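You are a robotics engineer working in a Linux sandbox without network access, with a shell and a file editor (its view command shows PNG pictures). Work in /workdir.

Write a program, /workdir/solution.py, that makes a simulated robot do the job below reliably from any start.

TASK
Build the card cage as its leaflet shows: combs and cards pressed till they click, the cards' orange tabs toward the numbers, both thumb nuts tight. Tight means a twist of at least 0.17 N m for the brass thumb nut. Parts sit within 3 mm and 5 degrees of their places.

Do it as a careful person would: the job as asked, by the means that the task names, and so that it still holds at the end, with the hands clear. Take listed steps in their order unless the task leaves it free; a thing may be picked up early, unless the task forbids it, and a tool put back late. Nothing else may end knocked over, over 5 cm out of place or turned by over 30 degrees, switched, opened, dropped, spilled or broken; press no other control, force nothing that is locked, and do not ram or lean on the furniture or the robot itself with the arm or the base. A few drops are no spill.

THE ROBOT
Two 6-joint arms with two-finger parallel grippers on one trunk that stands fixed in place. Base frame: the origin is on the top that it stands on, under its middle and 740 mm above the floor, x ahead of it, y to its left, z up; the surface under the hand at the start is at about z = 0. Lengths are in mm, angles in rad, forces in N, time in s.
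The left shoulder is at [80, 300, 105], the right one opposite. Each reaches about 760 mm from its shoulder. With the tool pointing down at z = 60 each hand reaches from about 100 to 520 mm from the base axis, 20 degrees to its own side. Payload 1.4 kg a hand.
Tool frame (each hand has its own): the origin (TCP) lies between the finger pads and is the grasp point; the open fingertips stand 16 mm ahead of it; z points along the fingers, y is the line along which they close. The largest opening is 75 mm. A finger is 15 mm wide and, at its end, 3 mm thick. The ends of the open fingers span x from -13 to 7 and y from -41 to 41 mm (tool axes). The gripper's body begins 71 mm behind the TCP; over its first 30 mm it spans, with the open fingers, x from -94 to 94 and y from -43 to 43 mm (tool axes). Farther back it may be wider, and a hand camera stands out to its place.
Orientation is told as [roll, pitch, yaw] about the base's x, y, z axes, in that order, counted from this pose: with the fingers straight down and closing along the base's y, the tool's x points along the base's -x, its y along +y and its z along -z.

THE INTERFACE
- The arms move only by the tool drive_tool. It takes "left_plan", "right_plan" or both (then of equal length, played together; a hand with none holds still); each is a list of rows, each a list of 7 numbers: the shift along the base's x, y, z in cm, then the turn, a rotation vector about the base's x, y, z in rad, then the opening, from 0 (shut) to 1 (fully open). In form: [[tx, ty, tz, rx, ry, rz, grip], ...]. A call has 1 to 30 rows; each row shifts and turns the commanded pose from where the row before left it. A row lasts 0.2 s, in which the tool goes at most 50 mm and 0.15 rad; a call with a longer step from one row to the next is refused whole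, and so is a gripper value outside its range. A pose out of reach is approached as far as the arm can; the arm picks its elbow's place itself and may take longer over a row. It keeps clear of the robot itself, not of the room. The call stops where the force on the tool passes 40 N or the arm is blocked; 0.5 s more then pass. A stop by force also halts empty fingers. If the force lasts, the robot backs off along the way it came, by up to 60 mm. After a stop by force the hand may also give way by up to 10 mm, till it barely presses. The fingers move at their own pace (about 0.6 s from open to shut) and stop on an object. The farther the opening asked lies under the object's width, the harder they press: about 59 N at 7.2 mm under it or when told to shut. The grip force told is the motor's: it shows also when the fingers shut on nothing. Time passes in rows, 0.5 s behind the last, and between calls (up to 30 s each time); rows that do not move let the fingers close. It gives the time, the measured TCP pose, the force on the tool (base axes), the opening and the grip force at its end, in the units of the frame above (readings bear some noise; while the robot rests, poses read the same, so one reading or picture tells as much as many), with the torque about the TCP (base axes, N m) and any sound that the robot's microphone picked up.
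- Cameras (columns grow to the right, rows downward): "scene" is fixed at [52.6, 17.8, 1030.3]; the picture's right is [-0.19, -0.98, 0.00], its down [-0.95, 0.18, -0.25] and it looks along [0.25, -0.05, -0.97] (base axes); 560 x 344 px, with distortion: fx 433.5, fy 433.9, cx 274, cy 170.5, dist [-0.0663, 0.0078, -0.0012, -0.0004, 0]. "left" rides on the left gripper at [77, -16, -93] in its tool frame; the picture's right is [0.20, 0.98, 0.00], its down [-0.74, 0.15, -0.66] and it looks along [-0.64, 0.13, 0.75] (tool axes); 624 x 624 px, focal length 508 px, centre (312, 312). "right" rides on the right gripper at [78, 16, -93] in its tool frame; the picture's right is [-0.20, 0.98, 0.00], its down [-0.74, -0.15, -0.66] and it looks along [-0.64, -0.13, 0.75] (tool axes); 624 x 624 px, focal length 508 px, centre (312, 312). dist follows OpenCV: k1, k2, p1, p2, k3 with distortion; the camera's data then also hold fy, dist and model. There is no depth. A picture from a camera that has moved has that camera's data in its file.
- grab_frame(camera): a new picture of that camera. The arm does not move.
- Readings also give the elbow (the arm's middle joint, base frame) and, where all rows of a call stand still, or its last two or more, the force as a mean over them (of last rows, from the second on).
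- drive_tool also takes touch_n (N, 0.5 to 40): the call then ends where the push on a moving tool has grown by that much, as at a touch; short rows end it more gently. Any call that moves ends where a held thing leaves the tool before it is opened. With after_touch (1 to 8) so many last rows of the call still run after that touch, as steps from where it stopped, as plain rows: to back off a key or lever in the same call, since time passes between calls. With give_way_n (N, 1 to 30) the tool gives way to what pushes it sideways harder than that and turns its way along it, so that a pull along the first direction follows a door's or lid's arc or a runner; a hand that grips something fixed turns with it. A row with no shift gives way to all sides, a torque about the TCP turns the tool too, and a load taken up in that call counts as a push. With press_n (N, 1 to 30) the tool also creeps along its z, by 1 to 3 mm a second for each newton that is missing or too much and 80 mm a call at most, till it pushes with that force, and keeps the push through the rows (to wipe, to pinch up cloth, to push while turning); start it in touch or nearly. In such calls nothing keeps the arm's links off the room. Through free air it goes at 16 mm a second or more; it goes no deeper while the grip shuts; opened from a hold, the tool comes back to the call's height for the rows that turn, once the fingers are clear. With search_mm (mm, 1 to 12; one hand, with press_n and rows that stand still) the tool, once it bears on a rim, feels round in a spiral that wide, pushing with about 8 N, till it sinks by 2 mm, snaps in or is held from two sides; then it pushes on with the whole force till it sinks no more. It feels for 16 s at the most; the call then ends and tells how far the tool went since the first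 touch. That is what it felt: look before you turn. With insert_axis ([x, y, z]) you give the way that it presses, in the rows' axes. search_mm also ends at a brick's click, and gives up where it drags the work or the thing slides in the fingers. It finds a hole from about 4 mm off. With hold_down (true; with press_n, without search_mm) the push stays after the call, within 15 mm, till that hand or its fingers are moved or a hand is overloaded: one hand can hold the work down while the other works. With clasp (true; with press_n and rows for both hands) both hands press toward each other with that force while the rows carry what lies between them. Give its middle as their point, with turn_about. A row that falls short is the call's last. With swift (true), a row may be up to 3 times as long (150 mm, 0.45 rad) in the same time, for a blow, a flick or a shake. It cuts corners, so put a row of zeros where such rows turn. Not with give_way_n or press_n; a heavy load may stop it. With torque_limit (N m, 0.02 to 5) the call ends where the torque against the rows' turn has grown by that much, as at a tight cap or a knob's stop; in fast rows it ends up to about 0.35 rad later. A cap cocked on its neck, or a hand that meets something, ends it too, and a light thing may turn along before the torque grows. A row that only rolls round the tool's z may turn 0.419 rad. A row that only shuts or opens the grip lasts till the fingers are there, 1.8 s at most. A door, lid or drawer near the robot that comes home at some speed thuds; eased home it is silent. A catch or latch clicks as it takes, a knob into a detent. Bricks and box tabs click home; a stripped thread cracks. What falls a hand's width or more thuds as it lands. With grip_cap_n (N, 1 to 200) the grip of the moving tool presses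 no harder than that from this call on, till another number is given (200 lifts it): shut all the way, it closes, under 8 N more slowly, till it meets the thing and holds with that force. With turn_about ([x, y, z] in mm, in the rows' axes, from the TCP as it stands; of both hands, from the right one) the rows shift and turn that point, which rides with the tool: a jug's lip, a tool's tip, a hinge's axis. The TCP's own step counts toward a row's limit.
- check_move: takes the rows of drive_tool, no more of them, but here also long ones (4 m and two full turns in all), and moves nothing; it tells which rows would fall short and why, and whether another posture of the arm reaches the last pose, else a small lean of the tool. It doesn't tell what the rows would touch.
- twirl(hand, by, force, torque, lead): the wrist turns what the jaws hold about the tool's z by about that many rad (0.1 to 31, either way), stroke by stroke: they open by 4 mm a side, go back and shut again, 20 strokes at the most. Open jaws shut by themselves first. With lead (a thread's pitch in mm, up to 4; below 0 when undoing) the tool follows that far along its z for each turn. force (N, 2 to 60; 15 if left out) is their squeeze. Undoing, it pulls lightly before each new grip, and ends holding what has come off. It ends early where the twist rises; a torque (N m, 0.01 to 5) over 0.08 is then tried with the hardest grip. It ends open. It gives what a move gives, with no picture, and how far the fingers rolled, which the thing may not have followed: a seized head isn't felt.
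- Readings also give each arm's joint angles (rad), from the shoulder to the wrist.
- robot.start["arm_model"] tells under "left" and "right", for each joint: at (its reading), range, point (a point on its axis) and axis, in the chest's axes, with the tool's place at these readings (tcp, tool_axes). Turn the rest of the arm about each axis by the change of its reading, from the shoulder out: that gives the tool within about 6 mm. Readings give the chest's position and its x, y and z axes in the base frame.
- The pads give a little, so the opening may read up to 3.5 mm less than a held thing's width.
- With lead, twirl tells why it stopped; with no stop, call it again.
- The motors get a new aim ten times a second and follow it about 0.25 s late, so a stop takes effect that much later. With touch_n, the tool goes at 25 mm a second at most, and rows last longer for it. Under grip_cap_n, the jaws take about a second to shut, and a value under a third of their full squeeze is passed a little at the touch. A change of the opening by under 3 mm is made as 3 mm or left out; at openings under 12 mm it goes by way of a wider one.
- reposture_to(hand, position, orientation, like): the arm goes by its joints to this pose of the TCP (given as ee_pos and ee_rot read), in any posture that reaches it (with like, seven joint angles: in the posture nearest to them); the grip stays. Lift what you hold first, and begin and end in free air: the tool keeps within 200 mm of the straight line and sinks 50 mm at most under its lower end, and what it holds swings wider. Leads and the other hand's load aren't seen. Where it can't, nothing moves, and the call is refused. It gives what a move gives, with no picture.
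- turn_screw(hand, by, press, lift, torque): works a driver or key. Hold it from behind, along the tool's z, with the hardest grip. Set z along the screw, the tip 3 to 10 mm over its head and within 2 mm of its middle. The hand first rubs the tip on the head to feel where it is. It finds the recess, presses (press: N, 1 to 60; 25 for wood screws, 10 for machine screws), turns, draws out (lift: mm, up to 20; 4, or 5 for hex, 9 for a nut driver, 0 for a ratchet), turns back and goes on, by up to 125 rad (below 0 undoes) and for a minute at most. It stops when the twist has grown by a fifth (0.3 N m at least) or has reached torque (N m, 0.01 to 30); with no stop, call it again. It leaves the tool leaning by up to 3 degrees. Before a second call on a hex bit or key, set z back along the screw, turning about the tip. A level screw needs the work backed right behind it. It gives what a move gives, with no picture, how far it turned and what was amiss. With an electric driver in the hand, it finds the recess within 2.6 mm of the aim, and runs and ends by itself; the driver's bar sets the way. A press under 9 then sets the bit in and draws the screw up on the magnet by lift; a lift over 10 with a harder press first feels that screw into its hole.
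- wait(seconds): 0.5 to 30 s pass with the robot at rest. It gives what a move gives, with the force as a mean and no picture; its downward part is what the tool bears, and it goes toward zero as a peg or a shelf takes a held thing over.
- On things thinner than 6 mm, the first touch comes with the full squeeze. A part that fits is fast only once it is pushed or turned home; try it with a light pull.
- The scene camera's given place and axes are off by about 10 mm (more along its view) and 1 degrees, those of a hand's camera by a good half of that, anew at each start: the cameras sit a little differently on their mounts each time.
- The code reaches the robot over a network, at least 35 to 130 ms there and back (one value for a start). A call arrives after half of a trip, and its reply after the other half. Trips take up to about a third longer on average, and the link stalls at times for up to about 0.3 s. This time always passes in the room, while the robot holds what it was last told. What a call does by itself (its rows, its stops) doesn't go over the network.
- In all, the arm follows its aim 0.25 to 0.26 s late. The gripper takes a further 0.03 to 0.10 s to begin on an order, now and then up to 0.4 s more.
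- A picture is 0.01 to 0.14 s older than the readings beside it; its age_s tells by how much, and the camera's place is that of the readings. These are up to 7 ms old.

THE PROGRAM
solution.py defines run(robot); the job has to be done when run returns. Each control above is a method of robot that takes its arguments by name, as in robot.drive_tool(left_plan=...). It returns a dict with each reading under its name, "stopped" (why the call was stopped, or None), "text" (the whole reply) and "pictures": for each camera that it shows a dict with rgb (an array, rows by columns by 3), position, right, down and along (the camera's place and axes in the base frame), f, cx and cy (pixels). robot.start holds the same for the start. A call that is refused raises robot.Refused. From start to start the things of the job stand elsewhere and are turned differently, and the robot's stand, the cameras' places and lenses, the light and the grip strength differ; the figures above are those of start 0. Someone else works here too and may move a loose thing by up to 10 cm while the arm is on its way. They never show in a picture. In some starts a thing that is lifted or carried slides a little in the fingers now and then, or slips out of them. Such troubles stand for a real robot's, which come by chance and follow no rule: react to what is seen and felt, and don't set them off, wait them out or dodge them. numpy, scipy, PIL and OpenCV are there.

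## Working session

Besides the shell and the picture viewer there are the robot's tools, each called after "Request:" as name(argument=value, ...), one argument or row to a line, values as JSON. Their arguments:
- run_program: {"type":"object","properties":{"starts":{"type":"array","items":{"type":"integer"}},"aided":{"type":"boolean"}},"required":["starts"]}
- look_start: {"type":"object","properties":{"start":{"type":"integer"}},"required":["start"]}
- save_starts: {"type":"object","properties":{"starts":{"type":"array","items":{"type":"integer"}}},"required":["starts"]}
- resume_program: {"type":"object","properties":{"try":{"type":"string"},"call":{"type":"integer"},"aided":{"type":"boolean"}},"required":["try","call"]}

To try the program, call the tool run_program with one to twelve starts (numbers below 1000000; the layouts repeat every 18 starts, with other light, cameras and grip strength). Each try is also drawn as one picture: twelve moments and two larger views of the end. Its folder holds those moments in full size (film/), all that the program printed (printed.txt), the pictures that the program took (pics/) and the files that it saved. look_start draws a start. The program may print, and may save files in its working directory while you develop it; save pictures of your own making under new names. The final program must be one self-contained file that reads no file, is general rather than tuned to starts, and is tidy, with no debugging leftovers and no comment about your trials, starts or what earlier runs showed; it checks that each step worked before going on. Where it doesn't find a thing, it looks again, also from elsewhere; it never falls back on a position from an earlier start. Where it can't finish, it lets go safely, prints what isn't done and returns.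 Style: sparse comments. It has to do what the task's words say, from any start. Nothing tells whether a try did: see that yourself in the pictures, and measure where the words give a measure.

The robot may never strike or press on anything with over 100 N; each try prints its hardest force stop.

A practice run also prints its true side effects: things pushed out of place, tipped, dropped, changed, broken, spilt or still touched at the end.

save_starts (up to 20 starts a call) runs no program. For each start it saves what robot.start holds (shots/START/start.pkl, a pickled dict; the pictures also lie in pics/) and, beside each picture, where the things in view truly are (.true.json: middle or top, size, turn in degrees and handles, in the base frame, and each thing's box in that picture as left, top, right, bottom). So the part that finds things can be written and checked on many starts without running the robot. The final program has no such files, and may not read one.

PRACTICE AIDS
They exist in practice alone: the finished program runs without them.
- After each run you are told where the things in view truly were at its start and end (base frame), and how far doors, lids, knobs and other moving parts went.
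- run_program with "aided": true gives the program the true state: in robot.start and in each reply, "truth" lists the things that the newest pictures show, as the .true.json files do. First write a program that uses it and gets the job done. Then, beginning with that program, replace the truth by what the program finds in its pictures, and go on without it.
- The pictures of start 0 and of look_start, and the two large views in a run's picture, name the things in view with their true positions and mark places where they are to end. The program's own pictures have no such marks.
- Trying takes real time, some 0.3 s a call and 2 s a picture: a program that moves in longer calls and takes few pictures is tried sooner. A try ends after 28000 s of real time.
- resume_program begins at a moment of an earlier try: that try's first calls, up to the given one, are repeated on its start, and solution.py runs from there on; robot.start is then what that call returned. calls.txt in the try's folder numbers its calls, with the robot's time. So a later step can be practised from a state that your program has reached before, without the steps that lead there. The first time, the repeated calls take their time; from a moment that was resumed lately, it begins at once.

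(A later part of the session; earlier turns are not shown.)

```bash
cd /workdir; cat lib/e_vision.py lib/g_arm.py
```

```text
# ---------------------------------------------------------------- pictures

def camera_pose(picture):
    axes = np.array([picture['right'], picture['down'], picture['along']]).T
    return T(Rotation.from_matrix(axes).as_matrix(), picture['position'])


class View:
    """A picture with its camera's pose; `covers` are the (shape, pose) pairs of the robot that hide part of it."""

    def __init__(self, picture, C, white, covers=()):
        self.C, self.covers = C, list(covers)
        self.f = np.array([picture['f'], picture.get('fy', picture['f'])])
        self.c = np.array([picture['cx'], picture['cy']]) - .5
        self.dist = np.array(picture.get('dist', [0] * 5), float)
        self.rgb = cv2.GaussianBlur(picture['rgb'].astype(np.float32), (0, 0), .7) / np.float32(white)
        self.size = np.array(self.rgb.shape[1::-1])

    @property
    def eye(self):
        return self.C[:3, 3]

    def project(self, X):
        c = (X - self.eye) @ self.C[:3, :3]
        n = c[..., :2] / np.maximum(c[..., 2:], 1)
        if self.dist.any():
            k1, k2, p1, p2, k3 = self.dist
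            x, y = n[..., 0], n[..., 1]
            r = np.minimum(x * x + y * y, 2)
            g = 1 + r * (k1 + r * (k2 + r * k3))
            n = np.stack([x * g + 2 * p1 * x * y + p2 * (r + 2 * x * x), y * g + 2 * p2 * x * y + p1 * (r + 2 * y * y)], -1)
        return n * self.f + self.c

    def rays(self, U):
        n = (np.asarray(U, float) - self.c) / self.f
        if self.dist.any():
            n = cv2.undistortPoints(n.reshape(-1, 1, 2), np.eye(3), self.dist).reshape(n.shape)
        return unit(np.concatenate([n, np.ones_like(n[..., :1])], -1)) @ self.C[:3, :3].T

    def ground(self, U, z=0.):
        D = self.rays(U)
        return self.eye + D * ((z - self.eye[2]) / np.minimum(D[..., 2], -1e-3))[..., None]

    def sample(self, U):
        U = U.astype(np.float32)
        return cv2.remap(self.rgb, U[..., 0], U[..., 1], cv2.INTER_LINEAR, borderMode=cv2.BORDER_REPLICATE)

    def within(self, U, rim=3):
        return ((U > rim) & (U < self.size - 1 - rim)).all(-1)


def cast(things, eye, D):
    far, colour = np.full(len(D), np.inf), np.full(len(D), NOTHING)
    for shape, M in things:
        t, code = shape.cast(at(inv(M), eye), D @ M[:3, :3])
        hit = t < far
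        far[hit], colour[hit] = t[hit], code[hit]
    return far, colour


def outline(view, shape, M, others):
    """The points of a shape's outline that a view should show, their normals, and the colours on both sides."""
    eye = at(inv(M), view.eye) - shape.P
    d1, d2, mark = (eye * shape.n1).sum(1), (eye * shape.n2).sum(1), shape.outside >= 0
    X = at(M, shape.P)
    U = view.project(X)
    i = np.nonzero(np.where(mark, d1 > .3 * norm(eye), d1 * d2 < 0) & view.within(U, 4))[0]
    X, U, mark = X[i], U[i], mark[i]
    if not len(i):
        return i, U, i, i
    N = unit(view.project(X + .3 * shape.tangent[i] @ M[:3, :3].T) - U)[:, ::-1] * [-1, 1]
    out = np.where(mark[:, None], shape.n2[i], shape.n1[i] + shape.n2[i]) @ M[:3, :3].T
    N *= np.where(((view.project(X + .1 * out) - U) * N).sum(1) < 0, -1, 1)[:, None]
    rays = view.rays(np.vstack([U + k * N for k in (0, -1.5, 1.5, 3)]))
    far, colour = (a.reshape(4, -1) for a in cast([(shape, M), *others, *view.covers], view.eye, rays))
    distance = norm(X - view.eye)
    outside = np.where(mark, shape.outside[i], colour[2])
    ok = (far[0] > distance - .7) & (far[2:] > distance - 4).all(0) & (colour[:2] != HIDDEN).all(0)
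    ok &= mark | (colour[1] == shape.inside[i]) & (outside != shape.inside[i])
    return i[ok], N[ok], shape.inside[i][ok], np.maximum(outside[ok], 0)


def edges(view, U, N, inside, outside, reach):
    """For each point, the offsets along its normal and how much each looks like the expected edge."""
    t = np.arange(-reach - 3, reach + 4)
    line = U[:, None] + t[:, None] * N[:, None]
    P = sum(view.sample(line + k * (N[:, ::-1] * [1, -1])[:, None]) for k in (-1.2, 0, 1.2)) / 3
    g = norm(P[:, :-2] - P[:, 2:])
    a, b, c = g[:, 1:-3], g[:, 2:-2], g[:, 3:-1]
    before, after = (P[:, :-6] + P[:, 1:-5]) / 2, (P[:, 6:] + P[:, 5:-1]) / 2
    q = np.zeros_like(b)
    for k, m in set(zip(inside, outside)):
        rows = (inside == k) & (outside == m)
        inner, outer = tone(before[rows]), tone(after[rows])
        q[rows] = likeness(k, inner) * likeness(m, outer) * (1 - .8 * likeness(k, outer) * (k != CODE['other']))
    q *= (b >= a) & (b > c) & view.within(line[:, 3:-3], 2)
    return t[3:-3] + np.clip(.5 * (a - c) / np.minimum(a - 2 * b + c, -1e-6), -.5, .5), q * b * b / (b * b + .05 ** 2)


class Fit:
    """A shape's pose from its edges in some views, with M0 and cov as what was known before."""

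    def __init__(self, shape, M0, cov, views, others=(), reach=(12, 6, 3), start=None):
        M, W0 = M0 if start is None else start, np.linalg.inv(cov)
        H, self.found, self.count, self.trace = W0, 0, 0, {}
        for R in reach:
            data = []
            for view in views:
                i, N, inside, outside = outline(view, shape, M, others)
                if len(i) > 2:
                    U = view.project(at(M, shape.P[i]))
                    data.append((view, shape.P[i], N, U, *edges(view, U, N, inside, outside, R)))
            for sigma in np.maximum(R * np.array([.7, .5, .35, .25, .17]), .7):
                H, g, self.found, self.count = W0.copy(), -W0 @ gap(M, M0), 0, 0
                for view, P, N, U, t, q in data:
                    X = at(M, P)
                    V = view.project(X)
                    r = t - ((V - U) * N).sum(1)[:, None]
                    w = q * np.exp(-.5 * (r / sigma) ** 2)
                    r, w = (w * r).sum(1) / (w.sum(1) + 1e-9), w.sum(1) / (w.sum(1) + .15)
                    G = np.stack([((view.project(X + .1 * e) - V) * N).sum(1) * 10 for e in np.eye(3)], 1)
                    J = np.hstack([G, np.cross(X - M[:3, 3], G)])
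                    weighted = J.T * w / (1.5 ** 2 + (sigma / 2) ** 2)
                    H += weighted @ J
                    g += weighted @ r
                    self.found += (w > .5).sum()
                    self.count += len(w)
                    self.trace[id(view)] = (V, N, r, w, P)  # dev
                M = nudge(M, np.linalg.solve(H, g))
        self.M, self.cov, self.share = M, np.linalg.inv(H), self.found / max(self.count, 1)


def shifts(shape, M, view, others, radius, most=1):
    """The picture shifts, within a radius, that best lay a shape's outline on edges."""
    i, N, inside, outside = outline(view, shape, M, others)
    if len(i) < 6:
        return [np.zeros(2)]
    q = edges(view, view.project(at(M, shape.P[i])), N, inside, outside, int(radius * 1.42) + 2)[1]
    q = cv2.GaussianBlur(cv2.dilate(q, np.ones((1, 3))), (0, 1), 2)
    S = np.array(list(itertools.product(range(-radius, radius + 1, 2), repeat=2)), float)
    score = q[np.arange(len(i)), np.rint(S @ N.T).astype(int) + q.shape[1] // 2].mean(1)
    best = []
    for _ in range(most):
        best.append(S[score.argmax()])
        score[norm(S - best[-1]) < 12] = 0
    return best


def slid(M, shape, view, pixels):
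    """M moved across a view by so many pixels."""
    depth = (at(M, shape.middle) - view.eye) @ view.C[:3, 2]
    return moved(M, view.C[:3, :2] @ (pixels / view.f) * depth)


# ---------------------------------------------------------------- arms

def box_distances(balls, boxes):
    """For each ball (x, y, z, radius), how far it stays from the nearest of some boxes (pose, half sizes)."""
    axes = np.stack([inv(M)[:3] for M, _ in boxes], 1).reshape(-1, 4).astype(np.float32)
    half = np.array([h for _, h in boxes], np.float32).T[..., None]
    points = np.c_[balls[:, :3], np.ones(len(balls))].astype(np.float32)
    out = np.abs(axes @ points.T).reshape(3, len(boxes), -1) - half
    return (np.sqrt((np.maximum(out, 0) ** 2).sum(0)) + np.minimum(out.max(0), 0)).min(0) - balls[:, 3]


def ball_distance(A, B):
    return (norm(A[:, None, :3] - B[:, :3]) - A[:, None, 3] - B[:, 3]).min()


def carried(M, balls):
    return np.c_[at(M, balls[:, :3]), balls[:, 3]]


def between(A, B, n):
    """n poses along the straight way from A to B, ending with B."""
    return [nudge(A, gap(B, A) * (k + 1) / n) for k in range(n)]


class Arm:
    """One arm. Its true pose is its read pose, corrected by what its camera has shown."""

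    def __init__(self, cell, side, errors):
        self.cell, self.side, self.errors = cell, side, errors
        self.held, self.G, self.grip = None, None, 1.
        self.read(cell.robot.start)
        self.told_mount = inv(self.reading) @ camera_pose(cell.robot.start['pictures'][side])
        self.mount = self.told_mount
        self.white = np.full(3, 120.)

    def read(self, reply):
        roll, pitch, yaw = reply[self.side + '_ee_rot']
        self.reading = T(Rz(yaw) @ Ry(pitch) @ Rx(roll) @ DOWN, reply[self.side + '_ee_pos'])
        self.q, self.width = ik(self.side, self.reading), reply[self.side + '_grip_width']
        if self.held:
            self.held.M = self.tool @ inv(self.G)

    def pose(self, q, state=None):
        x = (self.cell.state if state is None else state)[self.errors]
        return moved(fk(self.side, q + x[:6]), x[6:9])

    def camera(self, q, state=None):
        x = (self.cell.state if state is None else state)[self.errors]
        return self.pose(q, state) @ nudge(self.mount, x[9:])

    def solve(self, M):
        x = self.cell.state[self.errors]
        return ik(self.side, moved(M, -x[6:9])) - x[:6]

    @property
    def tool(self):
        return self.pose(self.q)

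    @property
    def other(self):
        return next(arm for arm in self.cell.arms if arm is not self)

    def balls(self, q, width):
        """Balls that enclose the upper arm, the rest of the links, and the hand."""
        x = self.cell.state[self.errors]
        (shoulder, elbow, root, wrist, swivel), tool = chain(self.side, q + x[:6])
        upper = np.c_[np.linspace(shoulder, elbow, 6) + x[6:9], np.full(6, 46)]
        fore = np.c_[np.vstack([np.linspace(root, wrist, 5), swivel]) + x[6:9], np.full(6, 46)]
        finger = FINGER_BALLS + [0, width / 2, 0, 0]
        return upper, fore, carried(moved(tool, x[6:9]), np.vstack([finger, finger * [1, -1, 1, 1], HAND_BALLS]))

    def clearance(self, qs, width=None, load=None, ignore=(), other=None):
        """How far each posture stays from the room and the robot; `load` is a held shape with its grasp."""
        width = self.width if width is None else width
        boxes = self.cell.boxes([self.held, *ignore])
        theirs = np.vstack(self.other.balls(*(other or (self.other.q, self.other.width))))
        result = []
        for q in qs:
            upper, fore, hand = self.balls(q, width)
            if load:
                hand = np.vstack([hand, carried(self.pose(q) @ inv(load[1]), load[0].balls)])
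            mine = np.vstack([upper[2:], fore, hand])
            near = theirs[norm(theirs[:, :3] - hand[0, :3]) < 330]
            result.append(min(box_distances(mine, boxes).min(), ball_distance(hand, upper), ball_distance(mine[:10], theirs),
                              ball_distance(hand, near) if len(near) else np.inf))
        return np.array(result)

    @property
    def load(self):
        return self.held and (self.held.shape, self.G)

    # ---- moving

    def call(self, control, **arguments):
        reply = getattr(self.cell.robot, control)(**arguments)
        for arm in self.cell.arms:
            arm.read(reply)
        return reply

    def play(self, qs, rest=0, **options):
        """Goes through postures, one a row, as steps from where the arm is read."""
        poses = [self.reading] + [fk(self.side, q) for q in qs]
        rows = [[*(d[:3] / 10), *d[3:], self.grip] for d in map(gap, poses[1:], poses)] + [[0] * 6 + [self.grip]] * rest
        for k in range(0, len(rows), 30):
            reply = self.call('drive_tool', **{self.side + '_plan': np.array(rows[k:k + 30], float).tolist()}, **options)
            if reply['stopped']:
                break
        return reply

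    def line(self, A, B, step=8.):
        """Postures along a straight line, or None where it leaves the arm's reach."""
        d = gap(B, A)
        qs = [self.solve(M) for M in between(A, B, int(max(norm(d[:3]) / step, norm(d[3:]) / .08)) + 1)]
        return qs if min(map(leeway, qs)) > .003 else None

    def glide(self, M, step=8., rest=0, **options):
        qs = self.line(self.tool, M, step)
        if qs is None:
            raise Trouble('out of reach')
        return self.play(qs, rest, **options)

    def settle(self, M, within=.7, points=((0, 0, 0),), tries=4):
        """Corrects the pose till some points that ride with the tool are close enough to their places."""
        for _ in range(tries):
            if norm((at(M, points) - at(self.tool, points)) * [1, 1, .5]).max() < within:
                break
            self.glide(M)

    def open(self, width):
        self.grip = float(np.clip(width / 75, 0, 1))
        return self.play([], rest=1)

    def sweep(self, a, b, step):
        """Postures from a to b, about `step` mm apart."""
        n = int(np.abs(b - a) @ [480, 450, 350, 260, 200, 170] * .7 / step) + 1
        return list(np.linspace(a, b, n + 1)[1:])

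    def route(self, goal, ignore=()):
        """Corner postures of a way to a goal that keeps well off everything between its ends."""
        ends = np.array([self.q, goal])
        margins = self.clearance(ends, load=self.load, ignore=ignore) - 1.5
        tips = np.array([self.pose(q)[:3, 3] for q in ends])

        def free(a, b, want):
            qs = self.sweep(a, b, 12)
            for some in (qs[2::5], qs):
                away = norm(np.array([self.pose(q)[:3, 3] for q in some]).reshape(-1, 1, 3) - tips)
                need = np.minimum(want, (margins + .25 * away).min(1))
                if (self.clearance(some, load=self.load, ignore=ignore) < need).any():
                    return False
            return True

        def raised(q, by):
            return np.clip(q + by * np.array([0, -1, .3, .5, 0, 0]), LOW + .05, HIGH - .05)

        for want in (30, 14):
            for by in (0, .15, .3, .55):
                way = [ends[0], raised(ends[0], by), raised(goal, by), goal] if by else list(ends)
                if all(free(a, b, want) for a, b in zip(way, way[1:])):
                    return way
            trees = [[[q]] for q in ends]
            for k in range(300):
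                tree, rest = trees[k % 2], trees[1 - k % 2]
                aim = np.clip(ends[RNG.integers(2)] + RNG.normal(0, .55, 6) + [0, -.25, 0, 0, 0, 0], LOW + .08, HIGH - .08)
                branch = min(tree, key=lambda way: norm(way[-1] - aim))
                aim = branch[-1] + (aim - branch[-1]) * min(1, RNG.uniform(.2, .9) / norm(aim - branch[-1]))
                if free(branch[-1], aim, want):
                    tree.append(branch + [aim])
                    nearest = min(rest, key=lambda way: norm(way[-1] - aim))
                    if free(aim, nearest[-1], want):
                        way = (tree[-1] + nearest[::-1])[::1 - k % 2 * 2]
                        for i in range(len(way) - 2, 0, -1):
                            if free(way[i - 1], way[i + 1], want):
                                del way[i]
                        return way
        raise Trouble('no free way')

    def move(self, goal, ignore=()):
        """Goes to a posture through free air."""
        way = self.route(goal, ignore)
        fine = [way[0]] + [q for a, b in zip(way, way[1:]) for q in self.sweep(a, b, 4)]
        poses = [fk(self.side, q) for q in fine]
        steps = [max(norm(d[:3]) / 38, norm(d[3:]) / .125) for d in map(gap, poses[1:], poses)]
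        length = np.r_[0, np.cumsum(steps)]
        t = np.linspace(0, 1, int(length[-1] + 2.5) + 1)
        pace = np.minimum(1, np.minimum(t, 1 - t)[1:] * (len(t) - 1) / 2.5 + .3)
        marks = np.cumsum(pace) / pace.sum() * length[-1]
        reply = self.play([np.array([np.interp(s, length, joint) for joint in np.array(fine).T]) for s in marks])
        if reply['stopped']:
            raise Trouble('stopped on the way: %s' % reply['stopped'])

    # ---- looking

    def look(self):
        picture = self.cell.robot.grab_frame(camera=self.side)['pictures'][self.side]
        self.reading = camera_pose(picture) @ inv(self.told_mount)
        self.q = ik(self.side, self.reading)
        if self.held:
            self.held.M = self.tool @ inv(self.G)
        view = View(picture, self.camera(self.q), self.white, hand_covers(self.tool, self.width))
        view.covers += hand_covers(self.other.tool, self.other.width)
        return view

    def find_mount(self, pictures):
        """Where the camera sits on the hand, from the outline of the open fingers."""
        shape, views = finger_outline(75), [View(picture, self.told_mount, self.white) for picture in pictures]
        starts = [moved(slid(T(), shape, views[0], s), depth * self.told_mount[:3, 2])
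                  for s in shifts(shape, T(), views[0], [], 56, 2) for depth in (0, -8, 8)]
        fits = [Fit(shape, T(), spread(6, .008), views[:1], reach=(20, 14, 9, 5), start=M) for M in starts]
        fit = Fit(shape, T(), spread(6, .008), views, reach=(5, 3), start=max(fits, key=lambda fit: fit.found).M)
        if fit.share > .55:
            self.mount = inv(fit.M) @ self.told_mount
        return fit.share > .55
```

```bash
cd /workdir; cat lib/h_cell.py lib/i_grasp.py; cat dev/log.py dev/x0.py
```

```text
# ---------------------------------------------------------------- the work cell

def block(x, y, z):
    V = box(x, y, z)
    return T(p=V.mean(0)), np.ptp(V, axis=0) / 2


class Cell:
    """The robot and what it knows of the room.

    The state holds the cage's offset from where it was first seen and, for each arm, the offsets of its
    joints, its base and its camera. Every good picture of the cage refines it.
    """

    def __init__(self, robot):
        self.robot, self.things, self.cage, self.anchor = robot, [], None, None
        arm = np.r_[np.full(6, .03), 8, 8, 3, np.full(3, .6), np.full(3, .003)]
        self.state, self.cov = np.zeros(36), np.diag(np.r_[25, 25, .3, .001, .001, .06, arm, arm] ** 2)
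        self.arms = [Arm(self, side, slice(6 + 15 * k, 21 + 15 * k)) for k, side in enumerate(SIGN)]
        self.furniture = [block((-900, 1200), (-1500, 1500), (-100, 0)), block((-90, 42), (-48, 48), (0, 40)),
                          block((-70, 15), (-28, 28), (0, 900)), block((740, 900), (-1500, 1500), (0, 1500))]
        self.furniture += [block((15, 105), (y - 45, y + 45), (0, 70)) for y in (300, -300)]

    def boxes(self, ignore=()):
        return self.furniture + [(thing.M @ M, half) for thing in self.things if thing not in ignore
                                 for M, half in thing.shape.bulk]

    def scenery(self, *ignore):
        return [(thing.shape, thing.M) for thing in self.things if thing not in ignore and not thing.done]

    def place_cage(self, M):
        self.cage.M = M
        for thing in self.things:
            if thing.done:
                thing.M = M @ thing.seat

    def sight_cage(self, arm, view):
        """Fits the cage in an arm's newest view, refines the state and moves the view's camera to match."""
        def seen(state):
            return gap(view.C @ inv(arm.camera(arm.q, state)) @ nudge(self.anchor, state[:6]), expected)

        expected = nudge(self.anchor, self.state[:6])
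        self.place_cage(expected)
        H = np.array([seen(self.state + 1e-4 * e) / 1e-4 for e in np.eye(36)]).T
        S = H @ self.cov @ H.T + spread(.7, .003)
        shape, others, doubt = self.cage.shape, self.scenery(self.cage), np.sqrt(S.diagonal()[:3].sum())
        if doubt > 4:
            starts = [slid(expected, shape, view, s) for s in shifts(shape, expected, view, others, int(min(80, doubt * 4)), 4)]
            starts += [M @ T(p=[0, y, 0]) for M in starts[:1] for y in (PITCH, -PITCH)]
            fit = max((Fit(shape, expected, S, [view], others, (16, 9, 5, 3), M) for M in starts), key=lambda fit: fit.found)
        else:
            fit = Fit(shape, expected, S, [view], others, (9, 5, 3))
        d = gap(fit.M, expected)
        if fit.share < .4 or fit.found < (180 if doubt > 4 else 50) or d @ np.linalg.solve(S, d) > 40:
            return None
        gain = self.cov @ H.T @ np.linalg.inv(S)
        self.state, self.cov = self.state + gain @ d, self.cov - gain @ (S - fit.cov) @ gain.T
        shift = arm.camera(arm.q) @ inv(view.C)
        view.C, view.covers[:3] = shift @ view.C, hand_covers(arm.tool, arm.width)
        self.place_cage(shift @ fit.M)
        if arm.held:
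            arm.held.M = arm.tool @ inv(arm.G)
        return fit

    def viewpoint(self, arm, points, distance, ignore=(), prefer=lambda C: 0, margin=25):
        """A free posture from which an arm's camera sees most of some points, or None."""
        target, aim = points.mean(0), Rx(-.26)
        options = []
        for turn, steep, roll, far in itertools.product(np.arange(0, 6.28, .393), (.55, .8, 1.05, 1.3), np.arange(-3, 4) * .45, (1, 1.3, 1.7, 2.2)):
            R = Rz(turn) @ Ry(steep) @ [[0, 0, 1], [1, 0, 0], [0, 1, 0]] @ Rz(roll)
            C = T(R @ aim, target - R[:, 2] * distance * far)
            q = arm.solve(C @ inv(arm.mount))
            if leeway(q) > .06:
                options.append((prefer(C) + far - 1 + .5 * abs(steep - 1) + .12 * norm(q - arm.q), q, C))
        best, scenery = (np.inf, None), self.scenery(arm.held, *ignore) + hand_covers(arm.other.tool, arm.other.width)
        for cost, q, C in sorted(options, key=lambda option: option[0]):
            if cost > best[0]:
                break
            if arm.clearance([q], load=arm.load)[0] > margin:
                local = at(inv(C), points)
                far, _ = cast(scenery + hand_covers(arm.pose(q), arm.width), C[:3, 3], unit(points - C[:3, 3]))
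                shown = (np.abs(local[:, :2]).max(1) < .58 * local[:, 2]) & (far > norm(local) - 3)
                best = min(best, (cost + 4 * (1 - shown.mean()), q), key=lambda option: option[0])
        return best[1]


# ---------------------------------------------------------------- grasps

X, Y = np.eye(3)[:2]


class Grasp:
    """The tool's pose in a part's frame: `point` lies `depth` ahead of the TCP, with the tool pitched about it."""

    def __init__(self, point, closing, approach, pitch, depth, width, cost=0.):
        R = np.array([np.cross(closing, approach), closing, approach]).T @ Ry(pitch)
        self.G = T(R, point - depth * R[:, 2] - 6.5 * abs(np.sin(pitch)) * approach * (depth > 15))
        self.width, self.cost = width, cost + 2 * (pitch + .2) ** 2


class Kind:
    """What parts of one kind share: their like turns, grasps, the heights that free them from their stand
    and from their seat, and the points that have to meet the cage."""

    def __init__(self, turns, grasps, lift, entry, points):
        self.turns = [T(Rz(2 * PI * k / turns)) for k in range(turns)]
        self.grasps, self.lift, self.entry, self.points = grasps, lift, entry, np.array(points, float)


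PITCHES = (-.2, -.35, -.05, -.5, .12, -.65, .3, -.8)
KINDS = {
    'comb': Kind(2, [Grasp(np.array([0, y, 15.]), X, -UP, a, 16, 12, abs(y) / 30) for a in PITCHES for y in (0, 14, -14, 42, -42)],
                 25, 11, [[0, PIN_Y, 0], [0, -PIN_Y, 0]]),
    'card': Kind(1, [Grasp(np.array([x, 0, 45.]), s * Y, -UP, a, 16, 1.6, abs(x + 2) / 20)
                     for a in PITCHES for x in (-2, -14, 12) for s in (1, -1)], 28, 33, [[-40, 0, 7], [40, 0, 7]]),
    'pillar': Kind(24, [Grasp(np.array([0, 0, z]), Y, -UP, a, 8, 15, cost) for a in (-.5, -.7, -.9, -1.1)
                        for z, cost in ((42, 0), (52, .1), (30, .2))], 45, STUD_TOP, [[0, 0, 0]]),
    'bar': Kind(2, [Grasp(np.array([0, y, 1.2]), X, -UP, a, 16, 20, abs(y) / 30) for a in PITCHES for y in (0, 20, -20, 45, -45)],
                25, 18, [[0, STUD_Y, 0], [0, -STUD_Y, 0]]),
    'nut': Kind(24, [Grasp(np.array([0, 0, 2.5]), Y, -UP, a, 16, 24.8) for a in PITCHES], 25, 10, [[0, 0, 0]]),
}


def about(tool, M, mm, rad):
    """The spread of a part's pose M, given along and about a tool's axes."""
    R = tool[:3, :3]
    A = np.block([[R, np.cross(R.T, M[:3, 3] - tool[:3, 3]).T], [np.zeros((3, 3)), R]])
    return A @ spread(np.array(mm), np.array(rad)) @ A.T


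def back(tool, by):
    return moved(tool, -by * tool[:3, 2])



import pickle, time
LOG = []
_call, _look = Arm.call, Arm.look
def call(self, control, **kw):
    r = _call(self, control, **kw)
    self.cell.truth = r.get('truth') or getattr(self.cell, 'truth', None)
    self.cell.n = getattr(self.cell, 'n', 0) + 1
    self.cell.t = r['time']
    extra = [l for l in r['text'].split('\n') if l and not l.startswith(('left', 'right', 'time', 'chest', 'stops so far'))]
    if extra or r['stopped']: print('   [%d] %s %s' % (self.cell.n, self.side, control), [e[:330 if control != 'drive_tool' else 90] for e in extra] or r['stopped'])
    return r
def look(self):
    grab = self.cell.robot.grab_frame
    got = {}
    class R:
        def __getattr__(s, k): return getattr(robot, k)
        def grab_frame(s, **kw):
            got['r'] = grab(**kw); return got['r']
    robot = self.cell.robot; self.cell.robot = R()
    try: v = _look(self)
    finally: self.cell.robot = robot
    self.cell.n = getattr(self.cell, 'n', 0) + 1
    self.cell.truth = got['r'].get('truth') or getattr(self.cell, 'truth', None)
    pic = dict(got['r']['pictures'][self.side]); pic['rgb'] = cv2.imencode('.png', pic['rgb'])[1]
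    LOG.append(dict(side=self.side, pic=pic, view=v, n=self.cell.n, tool=self.tool, width=self.width, white=self.white.copy(), truth=got['r'].get('truth'),
                    held=self.held and self.held.name, things=[(t.name, t.M.copy(), t.done) for t in self.cell.things], other=(self.other.tool, self.other.width)))
    for e in LOG[:-1]:
        if 'view' in e: e['C'] = e.pop('view').C
    v.index = len(LOG) - 1
    return v
Arm.call, Arm.look = call, look
def save_log():
    for e in LOG:
        if 'view' in e: e['C'] = e.pop('view').C
    pickle.dump(LOG, open('log.pkl', 'wb'))
np.set_printoptions(precision=2, suppress=True, linewidth=200)
def dd(A, B): return gap(A, B) * [1, 1, 1, 57.3, 57.3, 57.3]
def tru(cell, *words):
    for t in cell.truth or []:
        if any(w in t['name'] for w in words): print('      truth', t['name'], t['centre'], t['yaw'], t['tilt'], {k: v for k, v in t.items() if k not in ('name', 'centre', 'size', 'yaw', 'tilt', 'box', 'foot_top_z')})

COL = {'power': 'red', 'processor': 'black', 'memory': 'green', 'video': 'blue', 'sound': 'yellow', 'port': 'white'}
def setup(robot, K=(418, -110), leaf=(583, -101, -3)):
    c = Cell(robot)
    c.anchor = T(p=[*K, BOARD]); c.cage = Thing('cage', CAGE, c.anchor); c.things.append(c.cage)
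    c.things.append(Thing('leaflet', LEAFLET, T(Rz(np.radians(leaf[2])), [leaf[0], leaf[1], 0])))
    c.cov[:2, :2] = np.eye(2) * .01; c.cov[5, 5] = 1e-8
    for t in robot.start['truth']:
        w = t['name'].split(); M = T(Rz(np.radians(t['yaw'] + 90)), [*t['centre'][:2], t['foot_top_z'][0]])
        if w[-1] == 'card': c.things += [Thing(COL[w[0]], CARD[COL[w[0]]], M, 'card'), Thing('holder', HOLDER, M)]; c.things[-2].stand = c.things[-1]
        if w[-1] == 'pillar': c.things += [Thing('pillar', PILLAR, M, 'pillar'), Thing('peg', PEG, M)]; c.things[-2].stand = c.things[-1]
        if w[-1] == 'comb': c.things.append(Thing('comb', COMB, M, 'comb'))
        if w[-1] == 'bar': c.things.append(Thing('bar', BAR, M, 'bar'))
        if w[0] == 'brass': c.things.append(Thing('nut', NUT, M, 'nut'))
    return c
def calibrate(c):
    pts = at(c.cage.M, box((-50, 0, 50), (-110, -55, 0, 55, 110), [13]))
    for arm in c.arms[::-1]:
        s = SIGN[arm.side]
        arm.move(arm.solve(T(Ry(.1) @ DOWN, [220, 270 * s, 120])))
        v = arm.look(); w = np.median(v.rgb[:200].reshape(-1, 3), 0) * arm.white; arm.white = w / w.mean() * 120
        p = dict(LOG[-1]['pic']); p['rgb'] = cv2.imdecode(p['rgb'], 1)
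        print(arm.side, arm.white, arm.find_mount([p, c.robot.start['pictures'][arm.side]]), dd(arm.mount, arm.told_mount))
        seen = []
        for k in range(5):
            t0 = time.process_time()
            q = c.viewpoint(arm, pts, 240, prefer=lambda C: sum(1.5 * max(0, 1 - norm(gap(C, D)[3:]) / .8) for D in seen))
            t1 = time.process_time(); arm.move(q); v = arm.look(); seen.append(v.C); t2 = time.process_time()
            f = c.sight_cage(arm, v)
            print(k, q, f and (f.found, f.count, dd(c.cage.M, c.anchor)), '%.1f %.1f %.1f' % (t1 - t0, t2 - t1, time.process_time() - t2))
        x = c.state[arm.errors]; print(x[:6] * 57.3, x[6:12], x[12:] * 57.3)
        park(arm)
def park(arm): arm.move(np.array([.25 * SIGN[arm.side], -.35, .35, 1.1, 0, 0]))
```

```bash
cd /workdir; cat dev/x2.py dev/x1.py
```

```text
def ckpt(c, name):
    import sys, types
    m = sys.modules.setdefault(Cell.__module__, types.ModuleType('m')); m.Cell, m.Arm, m.Thing, m.Grasp = Cell, Arm, Thing, Grasp
    r = c.robot; c.robot = None
    for t in c.things: t.shape = None
    pickle.dump(c, open('ck_%s.pkl' % name, 'wb')); c.robot = r; reshape(c); merge(c)
    print('CHECKPOINT', name, 'call', c.n, 'time', c.t)
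def reshape(c):
    for t in c.things: t.shape = CARD.get(t.name) or globals()[t.name.upper()]
def resume(robot, path):
    import sys
    class U(pickle.Unpickler):
        def find_class(s, m, n): return globals()[n] if n in ('Cell', 'Arm', 'Thing', 'Grasp') else super().find_class(m, n)
    import glob; run, name = path.split('/')
    c = U(open(glob.glob('/workdir/runs/%s*/ck_%s.pkl' % (run, name))[0], 'rb')).load(); c.robot = robot; reshape(c); merge(c)
    return c
def reach(arm, poses):
    qs = [arm.solve(M) for M in poses]; lw = min(map(leeway, qs))
    return (qs, .03 / (lw + .02) + .15 * qs[0][5] ** 2 + .3 * qs[0][4] ** 2) if lw > .03 else (None, np.inf)
def plan(c, part, seat, arms=None, grasps=None):
    kind = KINDS[part.kind]; opts = []
    for arm in arms or c.arms:
        for g in grasps or kind.grasps:
            picks, places = [], []
            for S in kind.turns:
                M = part.M @ S @ g.G; qs, cost = reach(arm, [M, back(M, 45), moved(M, kind.lift * UP)])
                if qs: picks.append((cost, S, qs))
                M = c.cage.M @ seat @ S @ g.G; qs, cost = reach(arm, [M, moved(M, (kind.entry + 12) * UP), back(M, 35)])
                if qs: places.append((cost, S, qs))
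            opts += [(g.cost + a[0] * .5 + b[0], arm, g, a, b) for a in picks for b in places]
    for cost, arm, g, a, b in sorted(opts, key=lambda o: o[0]):
        cl = arm.clearance(b[2], g.width + 12).min()
        if cl < 2.5: continue
        for extra in (24, 14, 8):
            cp = arm.clearance(a[2][:2], g.width + extra).min()
            if cp > 1.0:
                print('plan', part.name, arm.side, 'cost %.2f' % cost, g.G[:3, 3], g.G[:3, 2], 'clear', cl, cp, extra, a[2][0], b[2][0])
                return arm, g, a[1], b[1], g.width + extra
def see(c, arm, part, cov=None):
    v = arm.look(); k = c.sight_cage(arm, v)
    f = Fit(part.shape, part.M, spread([4, 4, 1.5], [.01, .01, .04]) if cov is None else cov, [v], c.scenery(part))
    print('  see', v.index, 'cage', k and (int(k.found), k.count), part.name, f.found, f.count, dd(f.M, part.M), 'sd', np.sqrt(f.cov.diagonal()) * [1, 1, 1, 57, 57, 57])
    return v, f
def st(arm, tag): 
    o = arm.last; print('  ', tag, 't', o['time'], 'w', arm.width, 'F', o[arm.side + '_contact_force'], 'T', o[arm.side + '_wrist_torque'], 'gf', o[arm.side + '_gripper_force'])
_read = Arm.read
def read(self, reply): _read(self, reply); self.last = {k: v for k, v in reply.items() if k not in ('pictures', 'arm_model', 'truth')}
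Arm.read = read
def pick(c, arm, part, g, S, width):
    kind = KINDS[part.kind]
    arm.grip = width / 75; arm.move(arm.solve(back(part.M @ S @ g.G, 45)))
    part.M = see(c, arm, part)[1].M; M = part.M @ S @ g.G
    arm.glide(back(M, 22)); arm.settle(back(M, 22))
    f = see(c, arm, part, spread([2, 2, 1], [.005, .005, .02]))[1]; part.M = f.M; M = part.M @ S @ g.G
    arm.glide(back(M, 2), 6); arm.settle(M); print('  at grasp', dd(arm.tool, M)); st(arm, 'before')
    arm.open(0); st(arm, 'shut'); print('  at grasp', dd(arm.tool, M))
    part.M = part.M @ S; arm.G = inv(part.M) @ arm.tool; arm.held = part
    arm.glide(moved(arm.tool, kind.lift * UP), 5); st(arm, 'lifted')
    inhand(c, arm)
def inhand(c, arm, wide=1):
    part = arm.held
    v, f = see(c, arm, part, about(arm.tool, part.M, np.array([1.5, 1, 1.5]) * wide, np.array([.015, .03, .015]) * wide))
    arm.G = inv(f.M) @ arm.tool; part.M = f.M; print('    part in tool', inv(arm.G)[:3, 3], 'tool in part', arm.G[:3, 3], arm.G[:3, 1], arm.G[:3, 2]); return f
def err(c, arm, goal):
    P = KINDS[arm.held.kind].points
    return (at(inv(c.cage.M @ goal) @ arm.held.M, P) - P).ravel()
def hover(c, arm, goal, h):
    kind = KINDS[arm.held.kind]
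    aim = lambda: c.cage.M @ T(p=[0, 0, h]) @ goal @ arm.G
    arm.glide(aim(), 5); arm.settle(aim(), .5, at(inv(arm.G), kind.points), 6); print('  hover', h, err(c, arm, goal))
def down(arm, axis): return (-UP).tolist()
def press(c, arm, goal, n, rows=8, **kw):
    r = arm.play([], rest=rows, press_n=n, insert_axis=[0, 0, -1.], **kw); st(arm, 'press %s %s' % (n, kw)); print('    err', err(c, arm, goal)); return r
def install(c, part, seat, off=(0, 0, 0), forces=(12, 20, 30), arms=None, snap=True):
    kind = KINDS[part.kind]
    arm, g, S1, S2, w = plan(c, part, seat, arms)
    if arm.other.q[1] > -.2: park(arm.other)
    pick(c, arm, part, g, S1, w); goal = seat @ S2
    arm.move(arm.solve(c.cage.M @ T(p=[0, 0, kind.entry + 15]) @ goal @ arm.G)); inhand(c, arm)
    hover(c, arm, T(p=off) @ goal, kind.entry + 5); inhand(c, arm, .5); print('  seen err', err(c, arm, goal)); tru(c, part.word); ckpt(c, 'hover' + part.name + str(c.n))
    arm.glide(c.cage.M @ T(p=[0, 0, -3]) @ T(p=off) @ goal @ arm.G, 3, touch_n=5); st(arm, 'touch'); print(err(c, arm, goal)); inhand(c, arm, .5); print('  seen err', err(c, arm, goal)); tru(c, part.word)
    for n in forces:
        r = press(c, arm, goal, n)
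        if 'heard' in r['text']: print({k: v for k, v in r.items() if not k.startswith(('left', 'right', 'pic', 'truth', 'text'))}); break
    arm.glide(arm.tool); st(arm, 'relaxed'); inhand(c, arm); print('  seen err', err(c, arm, goal)); tru(c, part.word)
    arm.held = None; part.done, part.seat = True, goal; arm.open(g.width + 12); arm.glide(back(arm.tool, 40)); see(c, arm, part); tru(c, part.word); ckpt(c, 'end' + part.name + str(c.n))
    return arm
def named(c, name, k=0):
    t = [t for t in c.things if t.name == name and not t.done][k]; t.word = {v: k for k, v in COL.items()}.get(name, name); return t

def eye(c, arm):
    part = arm.held; o = arm.other
    pts = np.vstack([at(part.M, part.shape.corners[:8]), at(c.cage.M, box((-30, 25), (-84, 0, 84), [13]))])
    mine = arm.camera(arm.q)[:3, 2]
    q = c.viewpoint(o, pts, 200, [part], lambda C: 2 * abs(C[:3, 2] @ mine), 45); o.move(q)
def both(c, arm, goal, tag=''):
    part = arm.held; vs = []
    for a in (arm, arm.other):
        v = a.look(); k = c.sight_cage(a, v); vs.append((v, inv(c.cage.M) @ v.C, k and (int(k.found), k.count)))
        if a is arm: tool = inv(c.cage.M) @ arm.tool
        if a is arm: part.M = arm.tool @ inv(arm.G)
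    for v, C, k in vs: v.C = c.cage.M @ C
    tool = c.cage.M @ tool; M0 = tool @ inv(arm.G); cov = about(tool, M0, [1.5, 1, 1.5], [.015, .03, .015]); P = KINDS[part.kind].points
    out = []
    for views in ([vs[0][0]], [vs[1][0]], [vs[0][0], vs[1][0]]):
        f = Fit(part.shape, M0, cov, views, c.scenery(part), (9, 5, 3)); out.append('%d/%d %s' % (f.found, f.count, dd(inv(c.cage.M) @ f.M, goal)))
    arm.G = inv(f.M) @ tool; part.M = f.M; c.place_cage(c.cage.M @ inv(tool) @ arm.tool) if 0 else None
    print('  both', tag, vs[0][0].index, vs[0][2], vs[1][2], *out, sep=' | '); tru(c, part.word)
    return inv(c.cage.M) @ f.M
def servo(c, arm, now, want, step=3, **kw):
    D = c.cage.M @ want @ inv(now) @ inv(c.cage.M)
    return arm.glide(D @ arm.tool, step, **kw)
def merge(c):
    solids, bulk = list(CAGE.solids), list(CAGE.bulk)
    for t in c.things:
        if t.done: solids += [(at(t.seat, V), col) for V, col in t.shape.solids]; bulk += [(t.seat @ M, h) for M, h in t.shape.bulk]
    c.cage.shape = Shape(solids, step=4); c.cage.shape.bulk = bulk
def upright(now, goal, kind):
    if len(kind.turns) < 10: return goal
    return T(Rz(np.arctan2(now[1, 0], now[0, 0])), goal[:3, 3])
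def install(c, part, seat, stages, arms=None, click=True, stop=None):
    kind = KINDS[part.kind]; merge(c)
    for a in c.arms:
        if a.q[1] > -.2: park(a)
    arm, g, S1, S2, w = plan(c, part, seat, arms)
    pick(c, arm, part, g, S1, w); goal = seat @ S2; P = kind.points
    arm.move(arm.solve(c.cage.M @ T(p=[0, 0, kind.entry + 15]) @ goal @ arm.G))
    eye(c, arm, goal); now = both(c, arm, goal, 'hover'); ckpt(c, 'hover' + part.name + str(c.n))
    for h, tol in stages:
        for k in range(8):
            goal = upright(now, goal, kind); want = T(p=[0, 0, h]) @ goal
            e = at(now, P) - at(want, P)
            if norm(e[:, :2]).max() < tol and abs(e[:, 2]).max() < 2.5: break
            servo(c, arm, now, want); now = both(c, arm, goal, 'stage %s' % h)
    if stop: ckpt(c, 'low' + part.name + str(c.n)); return arm, goal, now
    servo(c, arm, now, T(p=[0, 0, -3]) @ goal, 2, touch_n=5); st(arm, 'touch'); now = both(c, arm, goal, 'touch')
    for n in (12, 18, 24, 30) if click else ():
        r = press(c, arm, goal, n, 6)
        if r.get('heard'): break
    if click: press(c, arm, goal, 2, 8)
    now = both(c, arm, goal, 'end')
    leave(c, arm, goal, g.width + 12)
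    return arm
def leave(c, arm, goal, w):
    part = arm.held
    arm.held = None; arm.open(w); st(arm, 'opened'); arm.glide(back(arm.tool, 40)); see(c, arm.other, part); print('   final', dd(inv(c.cage.M) @ part.M, goal)); tru(c, part.word)
    part.done, part.seat = True, goal; c.place_cage(c.cage.M); ckpt(c, 'end' + part.name + str(c.n))
def eye(c, arm, goal):
    part = arm.held; o = arm.other
    V = box(*zip(part.shape.low, part.shape.high))
    pts = np.vstack([at(part.M, V), at(c.cage.M @ goal, V[1::2]), at(c.cage.M, box((-48, 48), (-108, 0, 108), [36]))[::2]])
    mine = arm.camera(arm.q)[:3, 2]
    q = c.viewpoint(o, pts, 200, [part], lambda C: 2 * abs(C[:3, 2] @ mine), 45); o.move(q)
def slide(c, arm, goal, now, heights, n=5):
    for h in heights:
        goal = upright(now, goal, KINDS[arm.held.kind])
        r = servo(c, arm, now, T(p=[0, 0, h]) @ goal, 3, touch_n=n); st(arm, 'down %s' % h); now = both(c, arm, goal, 'down')
    return now
def repress(c, part):
    part.done = False; merge(c); goal = part.seat; part.M = c.cage.M @ T(p=[0, 0, 4.5]) @ goal
    for a in c.arms:
        if a.q[1] > -.2: park(a)
    opts = []
    for arm in c.arms:
        for g in KINDS[part.kind].grasps:
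            M = part.M @ g.G; qs, cost = reach(arm, [M, back(M, 45)])
            if qs: opts.append((cost * .3 + g.cost, arm, g))
    _, arm, g = min(opts, key=lambda o: o[0]); M = part.M @ g.G; print('repress', arm.side, g.G[:3, 2:].T)
    arm.grip = 16 / 75; arm.move(arm.solve(back(M, 45))); see(c, arm, part); M = c.cage.M @ T(p=[0, 0, 4.5]) @ goal @ g.G
    arm.glide(back(M, 22)); arm.settle(back(M, 22)); arm.glide(back(M, 2), 6); arm.settle(M); arm.open(0); st(arm, 'shut')
    arm.held, arm.G = part, g.G
    for n in (12, 18, 24, 30):
        r = press(c, arm, goal, n, 6)
        if r.get('heard'): break
    press(c, arm, goal, 2, 8); leave(c, arm, goal, 14)
def run(robot):
    try:
        c = resume(robot, '018/nuton'); arm = c.arms[1]; arm.held = None
        for a in c.arms: a.read(robot.start)
        for k in range(3):
            r = arm.call('twirl', hand=arm.side, by=20, lead=1., force=15, torque=.25); st(arm, 'twirl'); print(arm.q, dd(inv(c.cage.M) @ arm.tool, T(DOWN))); print(r['text']); print([k for k in r])
            v = arm.look(); tru(c, 'brass', 'bar')
            if r['fingers rolled'] < 19: break
        ckpt(c, 'tight')
        arm.open(0); st(arm, 'shut')
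        for k in range(8):
            arm.glide(arm.tool @ T(Rz(.02)), rest=3); st(arm, 'turn'); print(arm.q); v = arm.look(); tru(c, 'brass')
    finally: save_log()
```

```bash
cd /workdir; cat dev/p.sh; dev/p.sh 019 400 | head -120; cat dev/sh.py dev/dv.py
```

```text
#!/bin/bash
cat /workdir/runs/$1*/printed.txt |  sed -E 's/ +/ /g' | awk -F'|' '{ if (NF>5) print $2"|"$3"|"$4"|"$5"|"$7"|"$8; else print }' | cut -c1-${2:-230}
 [603] right twirl ['fingers rolled: 15.533', 'strokes: 6']
 twirl t 819.0 w 56.5 F [0.7, 0.7, -0.1] T [-0.01, -0.02, 0.0] gf 0.1
[ 0.06 0.39 -0.17 1.41 -0.01 1.63] [ 0.27 -126.98 101.1 -1.4 -0.33 -90.93]
time: 819.0
left_ee_pos: [323.4, -136.8, 170.5]
left_ee_rot: [-0.956, -0.125, 0.553]
left_contact_force: [-0.4, -0.1, 0.7]
left_mean force: [-0.02, -0.12, 0.1]
left_wrist_torque: [-0.03, 0.05, 0.06]
left_grip_width: 13.5
left_gripper_force: 0.0
left_joint angles: [0.948, 0.182, 0.0, 1.836, 0.162, 1.585, 1.428]
left_elbow: [99.0, 244.9, 365.2]
right_ee_pos: [418.3, -237.2, 113.1]
right_ee_rot: [-0.061, -0.01, -1.572]
right_contact_force: [0.7, 0.7, -0.1]
right_mean force: [0.68, 0.35, -0.81]
right_wrist_torque: [-0.01, -0.02, 0.0]
right_grip_width: 56.5
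right_gripper_force: 0.1
right_joint angles: [0.056, 0.394, 0.0, 1.398, 1.41, 1.578, 1.628]
right_elbow: [181.1, -293.0, 349.0]
chest position: [-0.2, -0.0, 105.1]
chest axes: [[1.0, 0.0, 0.0], [0.0, 1.0, 0.0], [0.0, 0.0, 1.0]]
stops so far: 1, the hardest at 49 N
fingers rolled: 15.533
strokes: 6
['stopped', 'text', 'time', 'left_ee_pos', 'left_ee_rot', 'left_contact_force', 'left_mean force', 'left_wrist_torque', 'left_grip_width', 'left_gripper_force', 'left_joint angles', 'left_elbow', 'right_ee_pos', 'right_ee_rot', 'right_contact_force', 'right_mean force', 'right_wrist_torque', 'right_grip_width', 'right_gripper_force', 'right_joint angles', 'right_elbow', 'chest position', 'chest ax
 truth locking bar [418.0, -110.0, 88.0] -90.0 2 {}
 truth brass thumb nut [418.0, -234.0, 95.0] 166.0 0 {}
 truth brass thumb nut [137.0, -63.0, 7.0] 86.0 0 {}
CHECKPOINT tight call 604 time 819.0
 shut t 820.1 w 23.0 F [-0.7, 2.5, -0.2] T [-0.02, -0.11, 0.03] gf 59.2
 turn t 821.5 w 23.0 F [1.0, 0.9, 0.2] T [-0.08, -0.21, 0.04] gf 59.1
[ 0.05 0.39 -0.17 1.41 -0.01 1.64]
 truth brass thumb nut [418.0, -234.0, 95.0] 165.0 0 {}
 truth brass thumb nut [137.0, -63.0, 7.0] 86.0 0 {}
 turn t 822.9 w 23.0 F [0.4, 1.2, -0.8] T [-0.01, -0.06, 0.08] gf 59.3
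[ 0.06 0.39 -0.17 1.41 -0.01 1.66]
 truth brass thumb nut [418.0, -234.0, 95.0] 164.0 0 {}
 truth brass thumb nut [137.0, -63.0, 7.0] 86.0 0 {}
 turn t 824.3 w 23.0 F [0.5, 0.0, 0.0] T [0.03, -0.03, 0.03] gf 59.4
[ 0.06 0.39 -0.16 1.41 -0.01 1.68]
 truth brass thumb nut [418.0, -234.0, 95.0] 163.0 0 {}
 truth brass thumb nut [137.0, -63.0, 7.0] 86.0 0 {}
 turn t 825.7 w 23.0 F [-2.6, 0.4, 0.2] T [-0.05, -0.07, 0.07] gf 59.1
[ 0.06 0.39 -0.16 1.41 -0.01 1.7 ]
 truth brass thumb nut [418.0, -234.0, 95.0] 161.0 0 {}
 truth brass thumb nut [137.0, -63.0, 7.0] 86.0 0 {}
 turn t 827.1 w 23.0 F [0.2, 2.4, 0.1] T [-0.06, -0.1, 0.04] gf 59.3
[ 0.06 0.38 -0.15 1.41 -0.01 1.72]
 truth brass thumb nut [418.0, -234.0, 95.0] 160.0 0 {}
 truth brass thumb nut [137.0, -63.0, 7.0] 86.0 0 {}
 turn t 828.6 w 23.0 F [-0.5, 1.1, 0.6] T [0.0, -0.11, 0.05] gf 59.1
[ 0.06 0.37 -0.14 1.41 -0.01 1.75]
 truth brass thumb nut [418.0, -234.0, 95.0] 159.0 0 {}
 truth brass thumb nut [137.0, -63.0, 7.0] 86.0 0 {}
 turn t 830.0 w 23.0 F [-1.0, 1.6, 0.4] T [-0.02, -0.17, 0.04] gf 59.0
[ 0.06 0.38 -0.15 1.41 -0.01 1.76]
 truth brass thumb nut [418.0, -234.0, 95.0] 158.0 0 {}
 truth brass thumb nut [137.0, -63.0, 7.0] 86.0 0 {}
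 turn t 831.4 w 23.0 F [1.5, 1.4, 0.4] T [-0.03, 0.01, 0.02] gf 58.9
[ 0.06 0.37 -0.13 1.4 -0.01 1.79]
 truth brass thumb nut [418.0, -234.0, 95.0] 157.0 0 {}
 truth brass thumb nut [137.0, -63.0, 7.0] 86.0 0 {}
"python3 dev/sh.py RUN cols size idx... : pictures with the believed outlines"
exec(open('/workdir/dev/dv.py').read())
def shape_of(name):
    if name in CARD: return CARD[name]
    return globals().get(name.upper())
def view_of(e):
    p=dict(e['pic']); p['rgb']=cv2.imdecode(p['rgb'],1)
    return View(p,e['C'],e['white'],hand_covers(e['tool'],e['width'])+hand_covers(*e['other']) if e['side']!='scene' else [])
def things_of(e): return [(shape_of(n),M) for n,M,_ in e['things'] if shape_of(n)]
def overlay(e,on=True,scale=2):
    v=view_of(e); im=cv2.resize(cv2.imdecode(e['pic']['rgb'],1)[:,:,::-1].copy(),None,fx=scale,fy=scale,interpolation=cv2.INTER_CUBIC)
    th=things_of(e)
    if on:
      for k,(s,M) in enumerate(th):
        i=outline(v,s,M,th[:k]+th[k+1:])[0]
        for u in v.project(at(M,s.P[i])): cv2.circle(im,tuple(np.rint((u+.5)*scale-.5).astype(int)),1,(255,0,255),-1)
    return np.ascontiguousarray(im[::-1,::-1]) if e['side']!='scene' else im
def log(run): return pickle.load(open(glob.glob(f'/workdir/runs/{run}*/log.pkl')[0],'rb'))
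if __name__=='__main__':
    L=log(sys.argv[1]); idx=[int(x) for x in sys.argv[4:]] or range(len(L))
    tile([overlay(L[i],not os.environ.get('RAW')) for i in idx],int(sys.argv[2]),int(sys.argv[3]),labels=[f"{i%len(L)} n{L[i]['n']}" for i in idx])
import pickle,sys,time,glob,os,json
def load(upto='z'):
    src=''.join(open(f).read() for f in sorted(glob.glob('/workdir/lib/*.py')) if os.path.basename(f)[0]<=upto)
    return src
def bind(shape):
    out=[]
    for P,t in zip(shape.P,shape.tangent):
        found=None
        for k,(V,_) in enumerate(shape.solids):
            d=V-P; al=d@t; on=np.nonzero(np.linalg.norm(d-al[:,None]*t,axis=1)<1e-4)[0]
            lo=[j for j in on if al[j]<0]; hi=[j for j in on if al[j]>0]
            if lo and hi: found=(k,lo[0],hi[0],-al[lo[0]]/(al[hi[0]]-al[lo[0]])); break
        out.append(found)
    return out
def refine(make,g,free,items,rounds=3,reach=(6,3),step=3.):
    "make(g)->(solids,marks); items: list of [M,M0,cov,views,others]"
    g=np.array(g,float)
    for it in range(rounds):
        sh=Shape(*make(g),step=step); bd=bind(sh); key={tuple(p):k for k,p in enumerate(sh.P)}
        def pts(g):
            S,K=make(g); return np.array([K[n][:3] if n<len(K) else S[b[0]][0][b[1]]*(1-b[3])+S[b[0]][0][b[2]]*b[3] for n,b in enumerate(bd)])
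        dP=[(pts(g+np.eye(len(g))[j]*.01)-sh.P)/.01 for j in free]
        H=np.eye(len(free))*1e-1; b=np.zeros(len(free)); allr=[]; sh_=[]
        for item in items:
            f=Fit(sh,item[1],item[2],item[3],item[4],reach=reach,start=item[0]); item[0]=M=f.M; item[5:]=[f]; sh_.append(f.share)
            Js=[];rs=[]
            for view in item[3]:
                if id(view) not in f.trace: continue
                V,N,r,w,P=f.trace[id(view)]; idx=[key[tuple(p)] for p in P]; X=at(M,P)
                G=np.stack([((view.project(X+.1*e)-view.project(X))*N).sum(1)*10 for e in np.eye(3)],1)
                J=np.hstack([G,np.cross(X-M[:3,3],G),np.stack([(d[idx]@M[:3,:3].T*G).sum(1) for d in dP],1)])
                Js.append(J*np.sqrt(w)[:,None]); rs.append(r*np.sqrt(w)); allr+=list(r[w>.5])
            if not Js: continue
            J=np.vstack(Js); r=np.concatenate(rs); A=J.T@J; c=J.T@r
            W=np.linalg.inv(item[2])*2.4; K=np.linalg.inv(A[:6,:6]+W); c[:6]-=W@gap(M,item[1])
            H+=A[6:,6:]-A[6:,:6]@K@A[:6,6:]; b+=c[6:]-A[6:,:6]@K@c[:6]
        g[free]+=np.linalg.solve(H,b); print(it,g,len(allr),np.std(allr).round(3),np.mean(sh_).round(2))
    print('sd',np.sqrt(np.diag(np.linalg.inv(H)))*.5)
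    return g
def draw(view,fits,flip=True,scale=2):
    im=np.clip(view.rgb[:,:,::-1]*120,0,255).astype(np.uint8); im=cv2.resize(im,None,fx=scale,fy=scale)
    for f in fits:
        if id(view) in f.trace:
            V,N,r,w,P=f.trace[id(view)]
            for v,k in zip(V,w): cv2.circle(im,tuple(np.rint((v+.5)*scale-.5).astype(int)),scale//2+1,(0,255,255) if k>.5 else (255,0,255),-1)
    return np.ascontiguousarray(im[::-1,::-1]) if flip else im
def tile(ims,cols,size,out='/workdir/tmp/a.png',labels=None):
    R=[]
    for k,im in enumerate(ims):
        h,w=im.shape[:2]; f=size/max(h,w)
        im=cv2.resize(im,(round(w*f),round(h*f)),interpolation=cv2.INTER_AREA if f<1 else cv2.INTER_CUBIC)
        im=cv2.copyMakeBorder(im,0,size-im.shape[0],0,size-im.shape[1],0)
        if labels is not None: cv2.putText(im,str(labels[k]),(4,20),0,0.6,(0,255,255),2)
        R.append(im)
    while len(R)%cols: R.append(np.zeros_like(R[0]))
    cv2.imwrite(out,np.vstack([np.hstack(R[k:k+cols]) for k in range(0,len(R),cols)]))
exec(load(os.environ.get('UPTO','z')))
np.set_printoptions(precision=2,suppress=True,linewidth=200)
```

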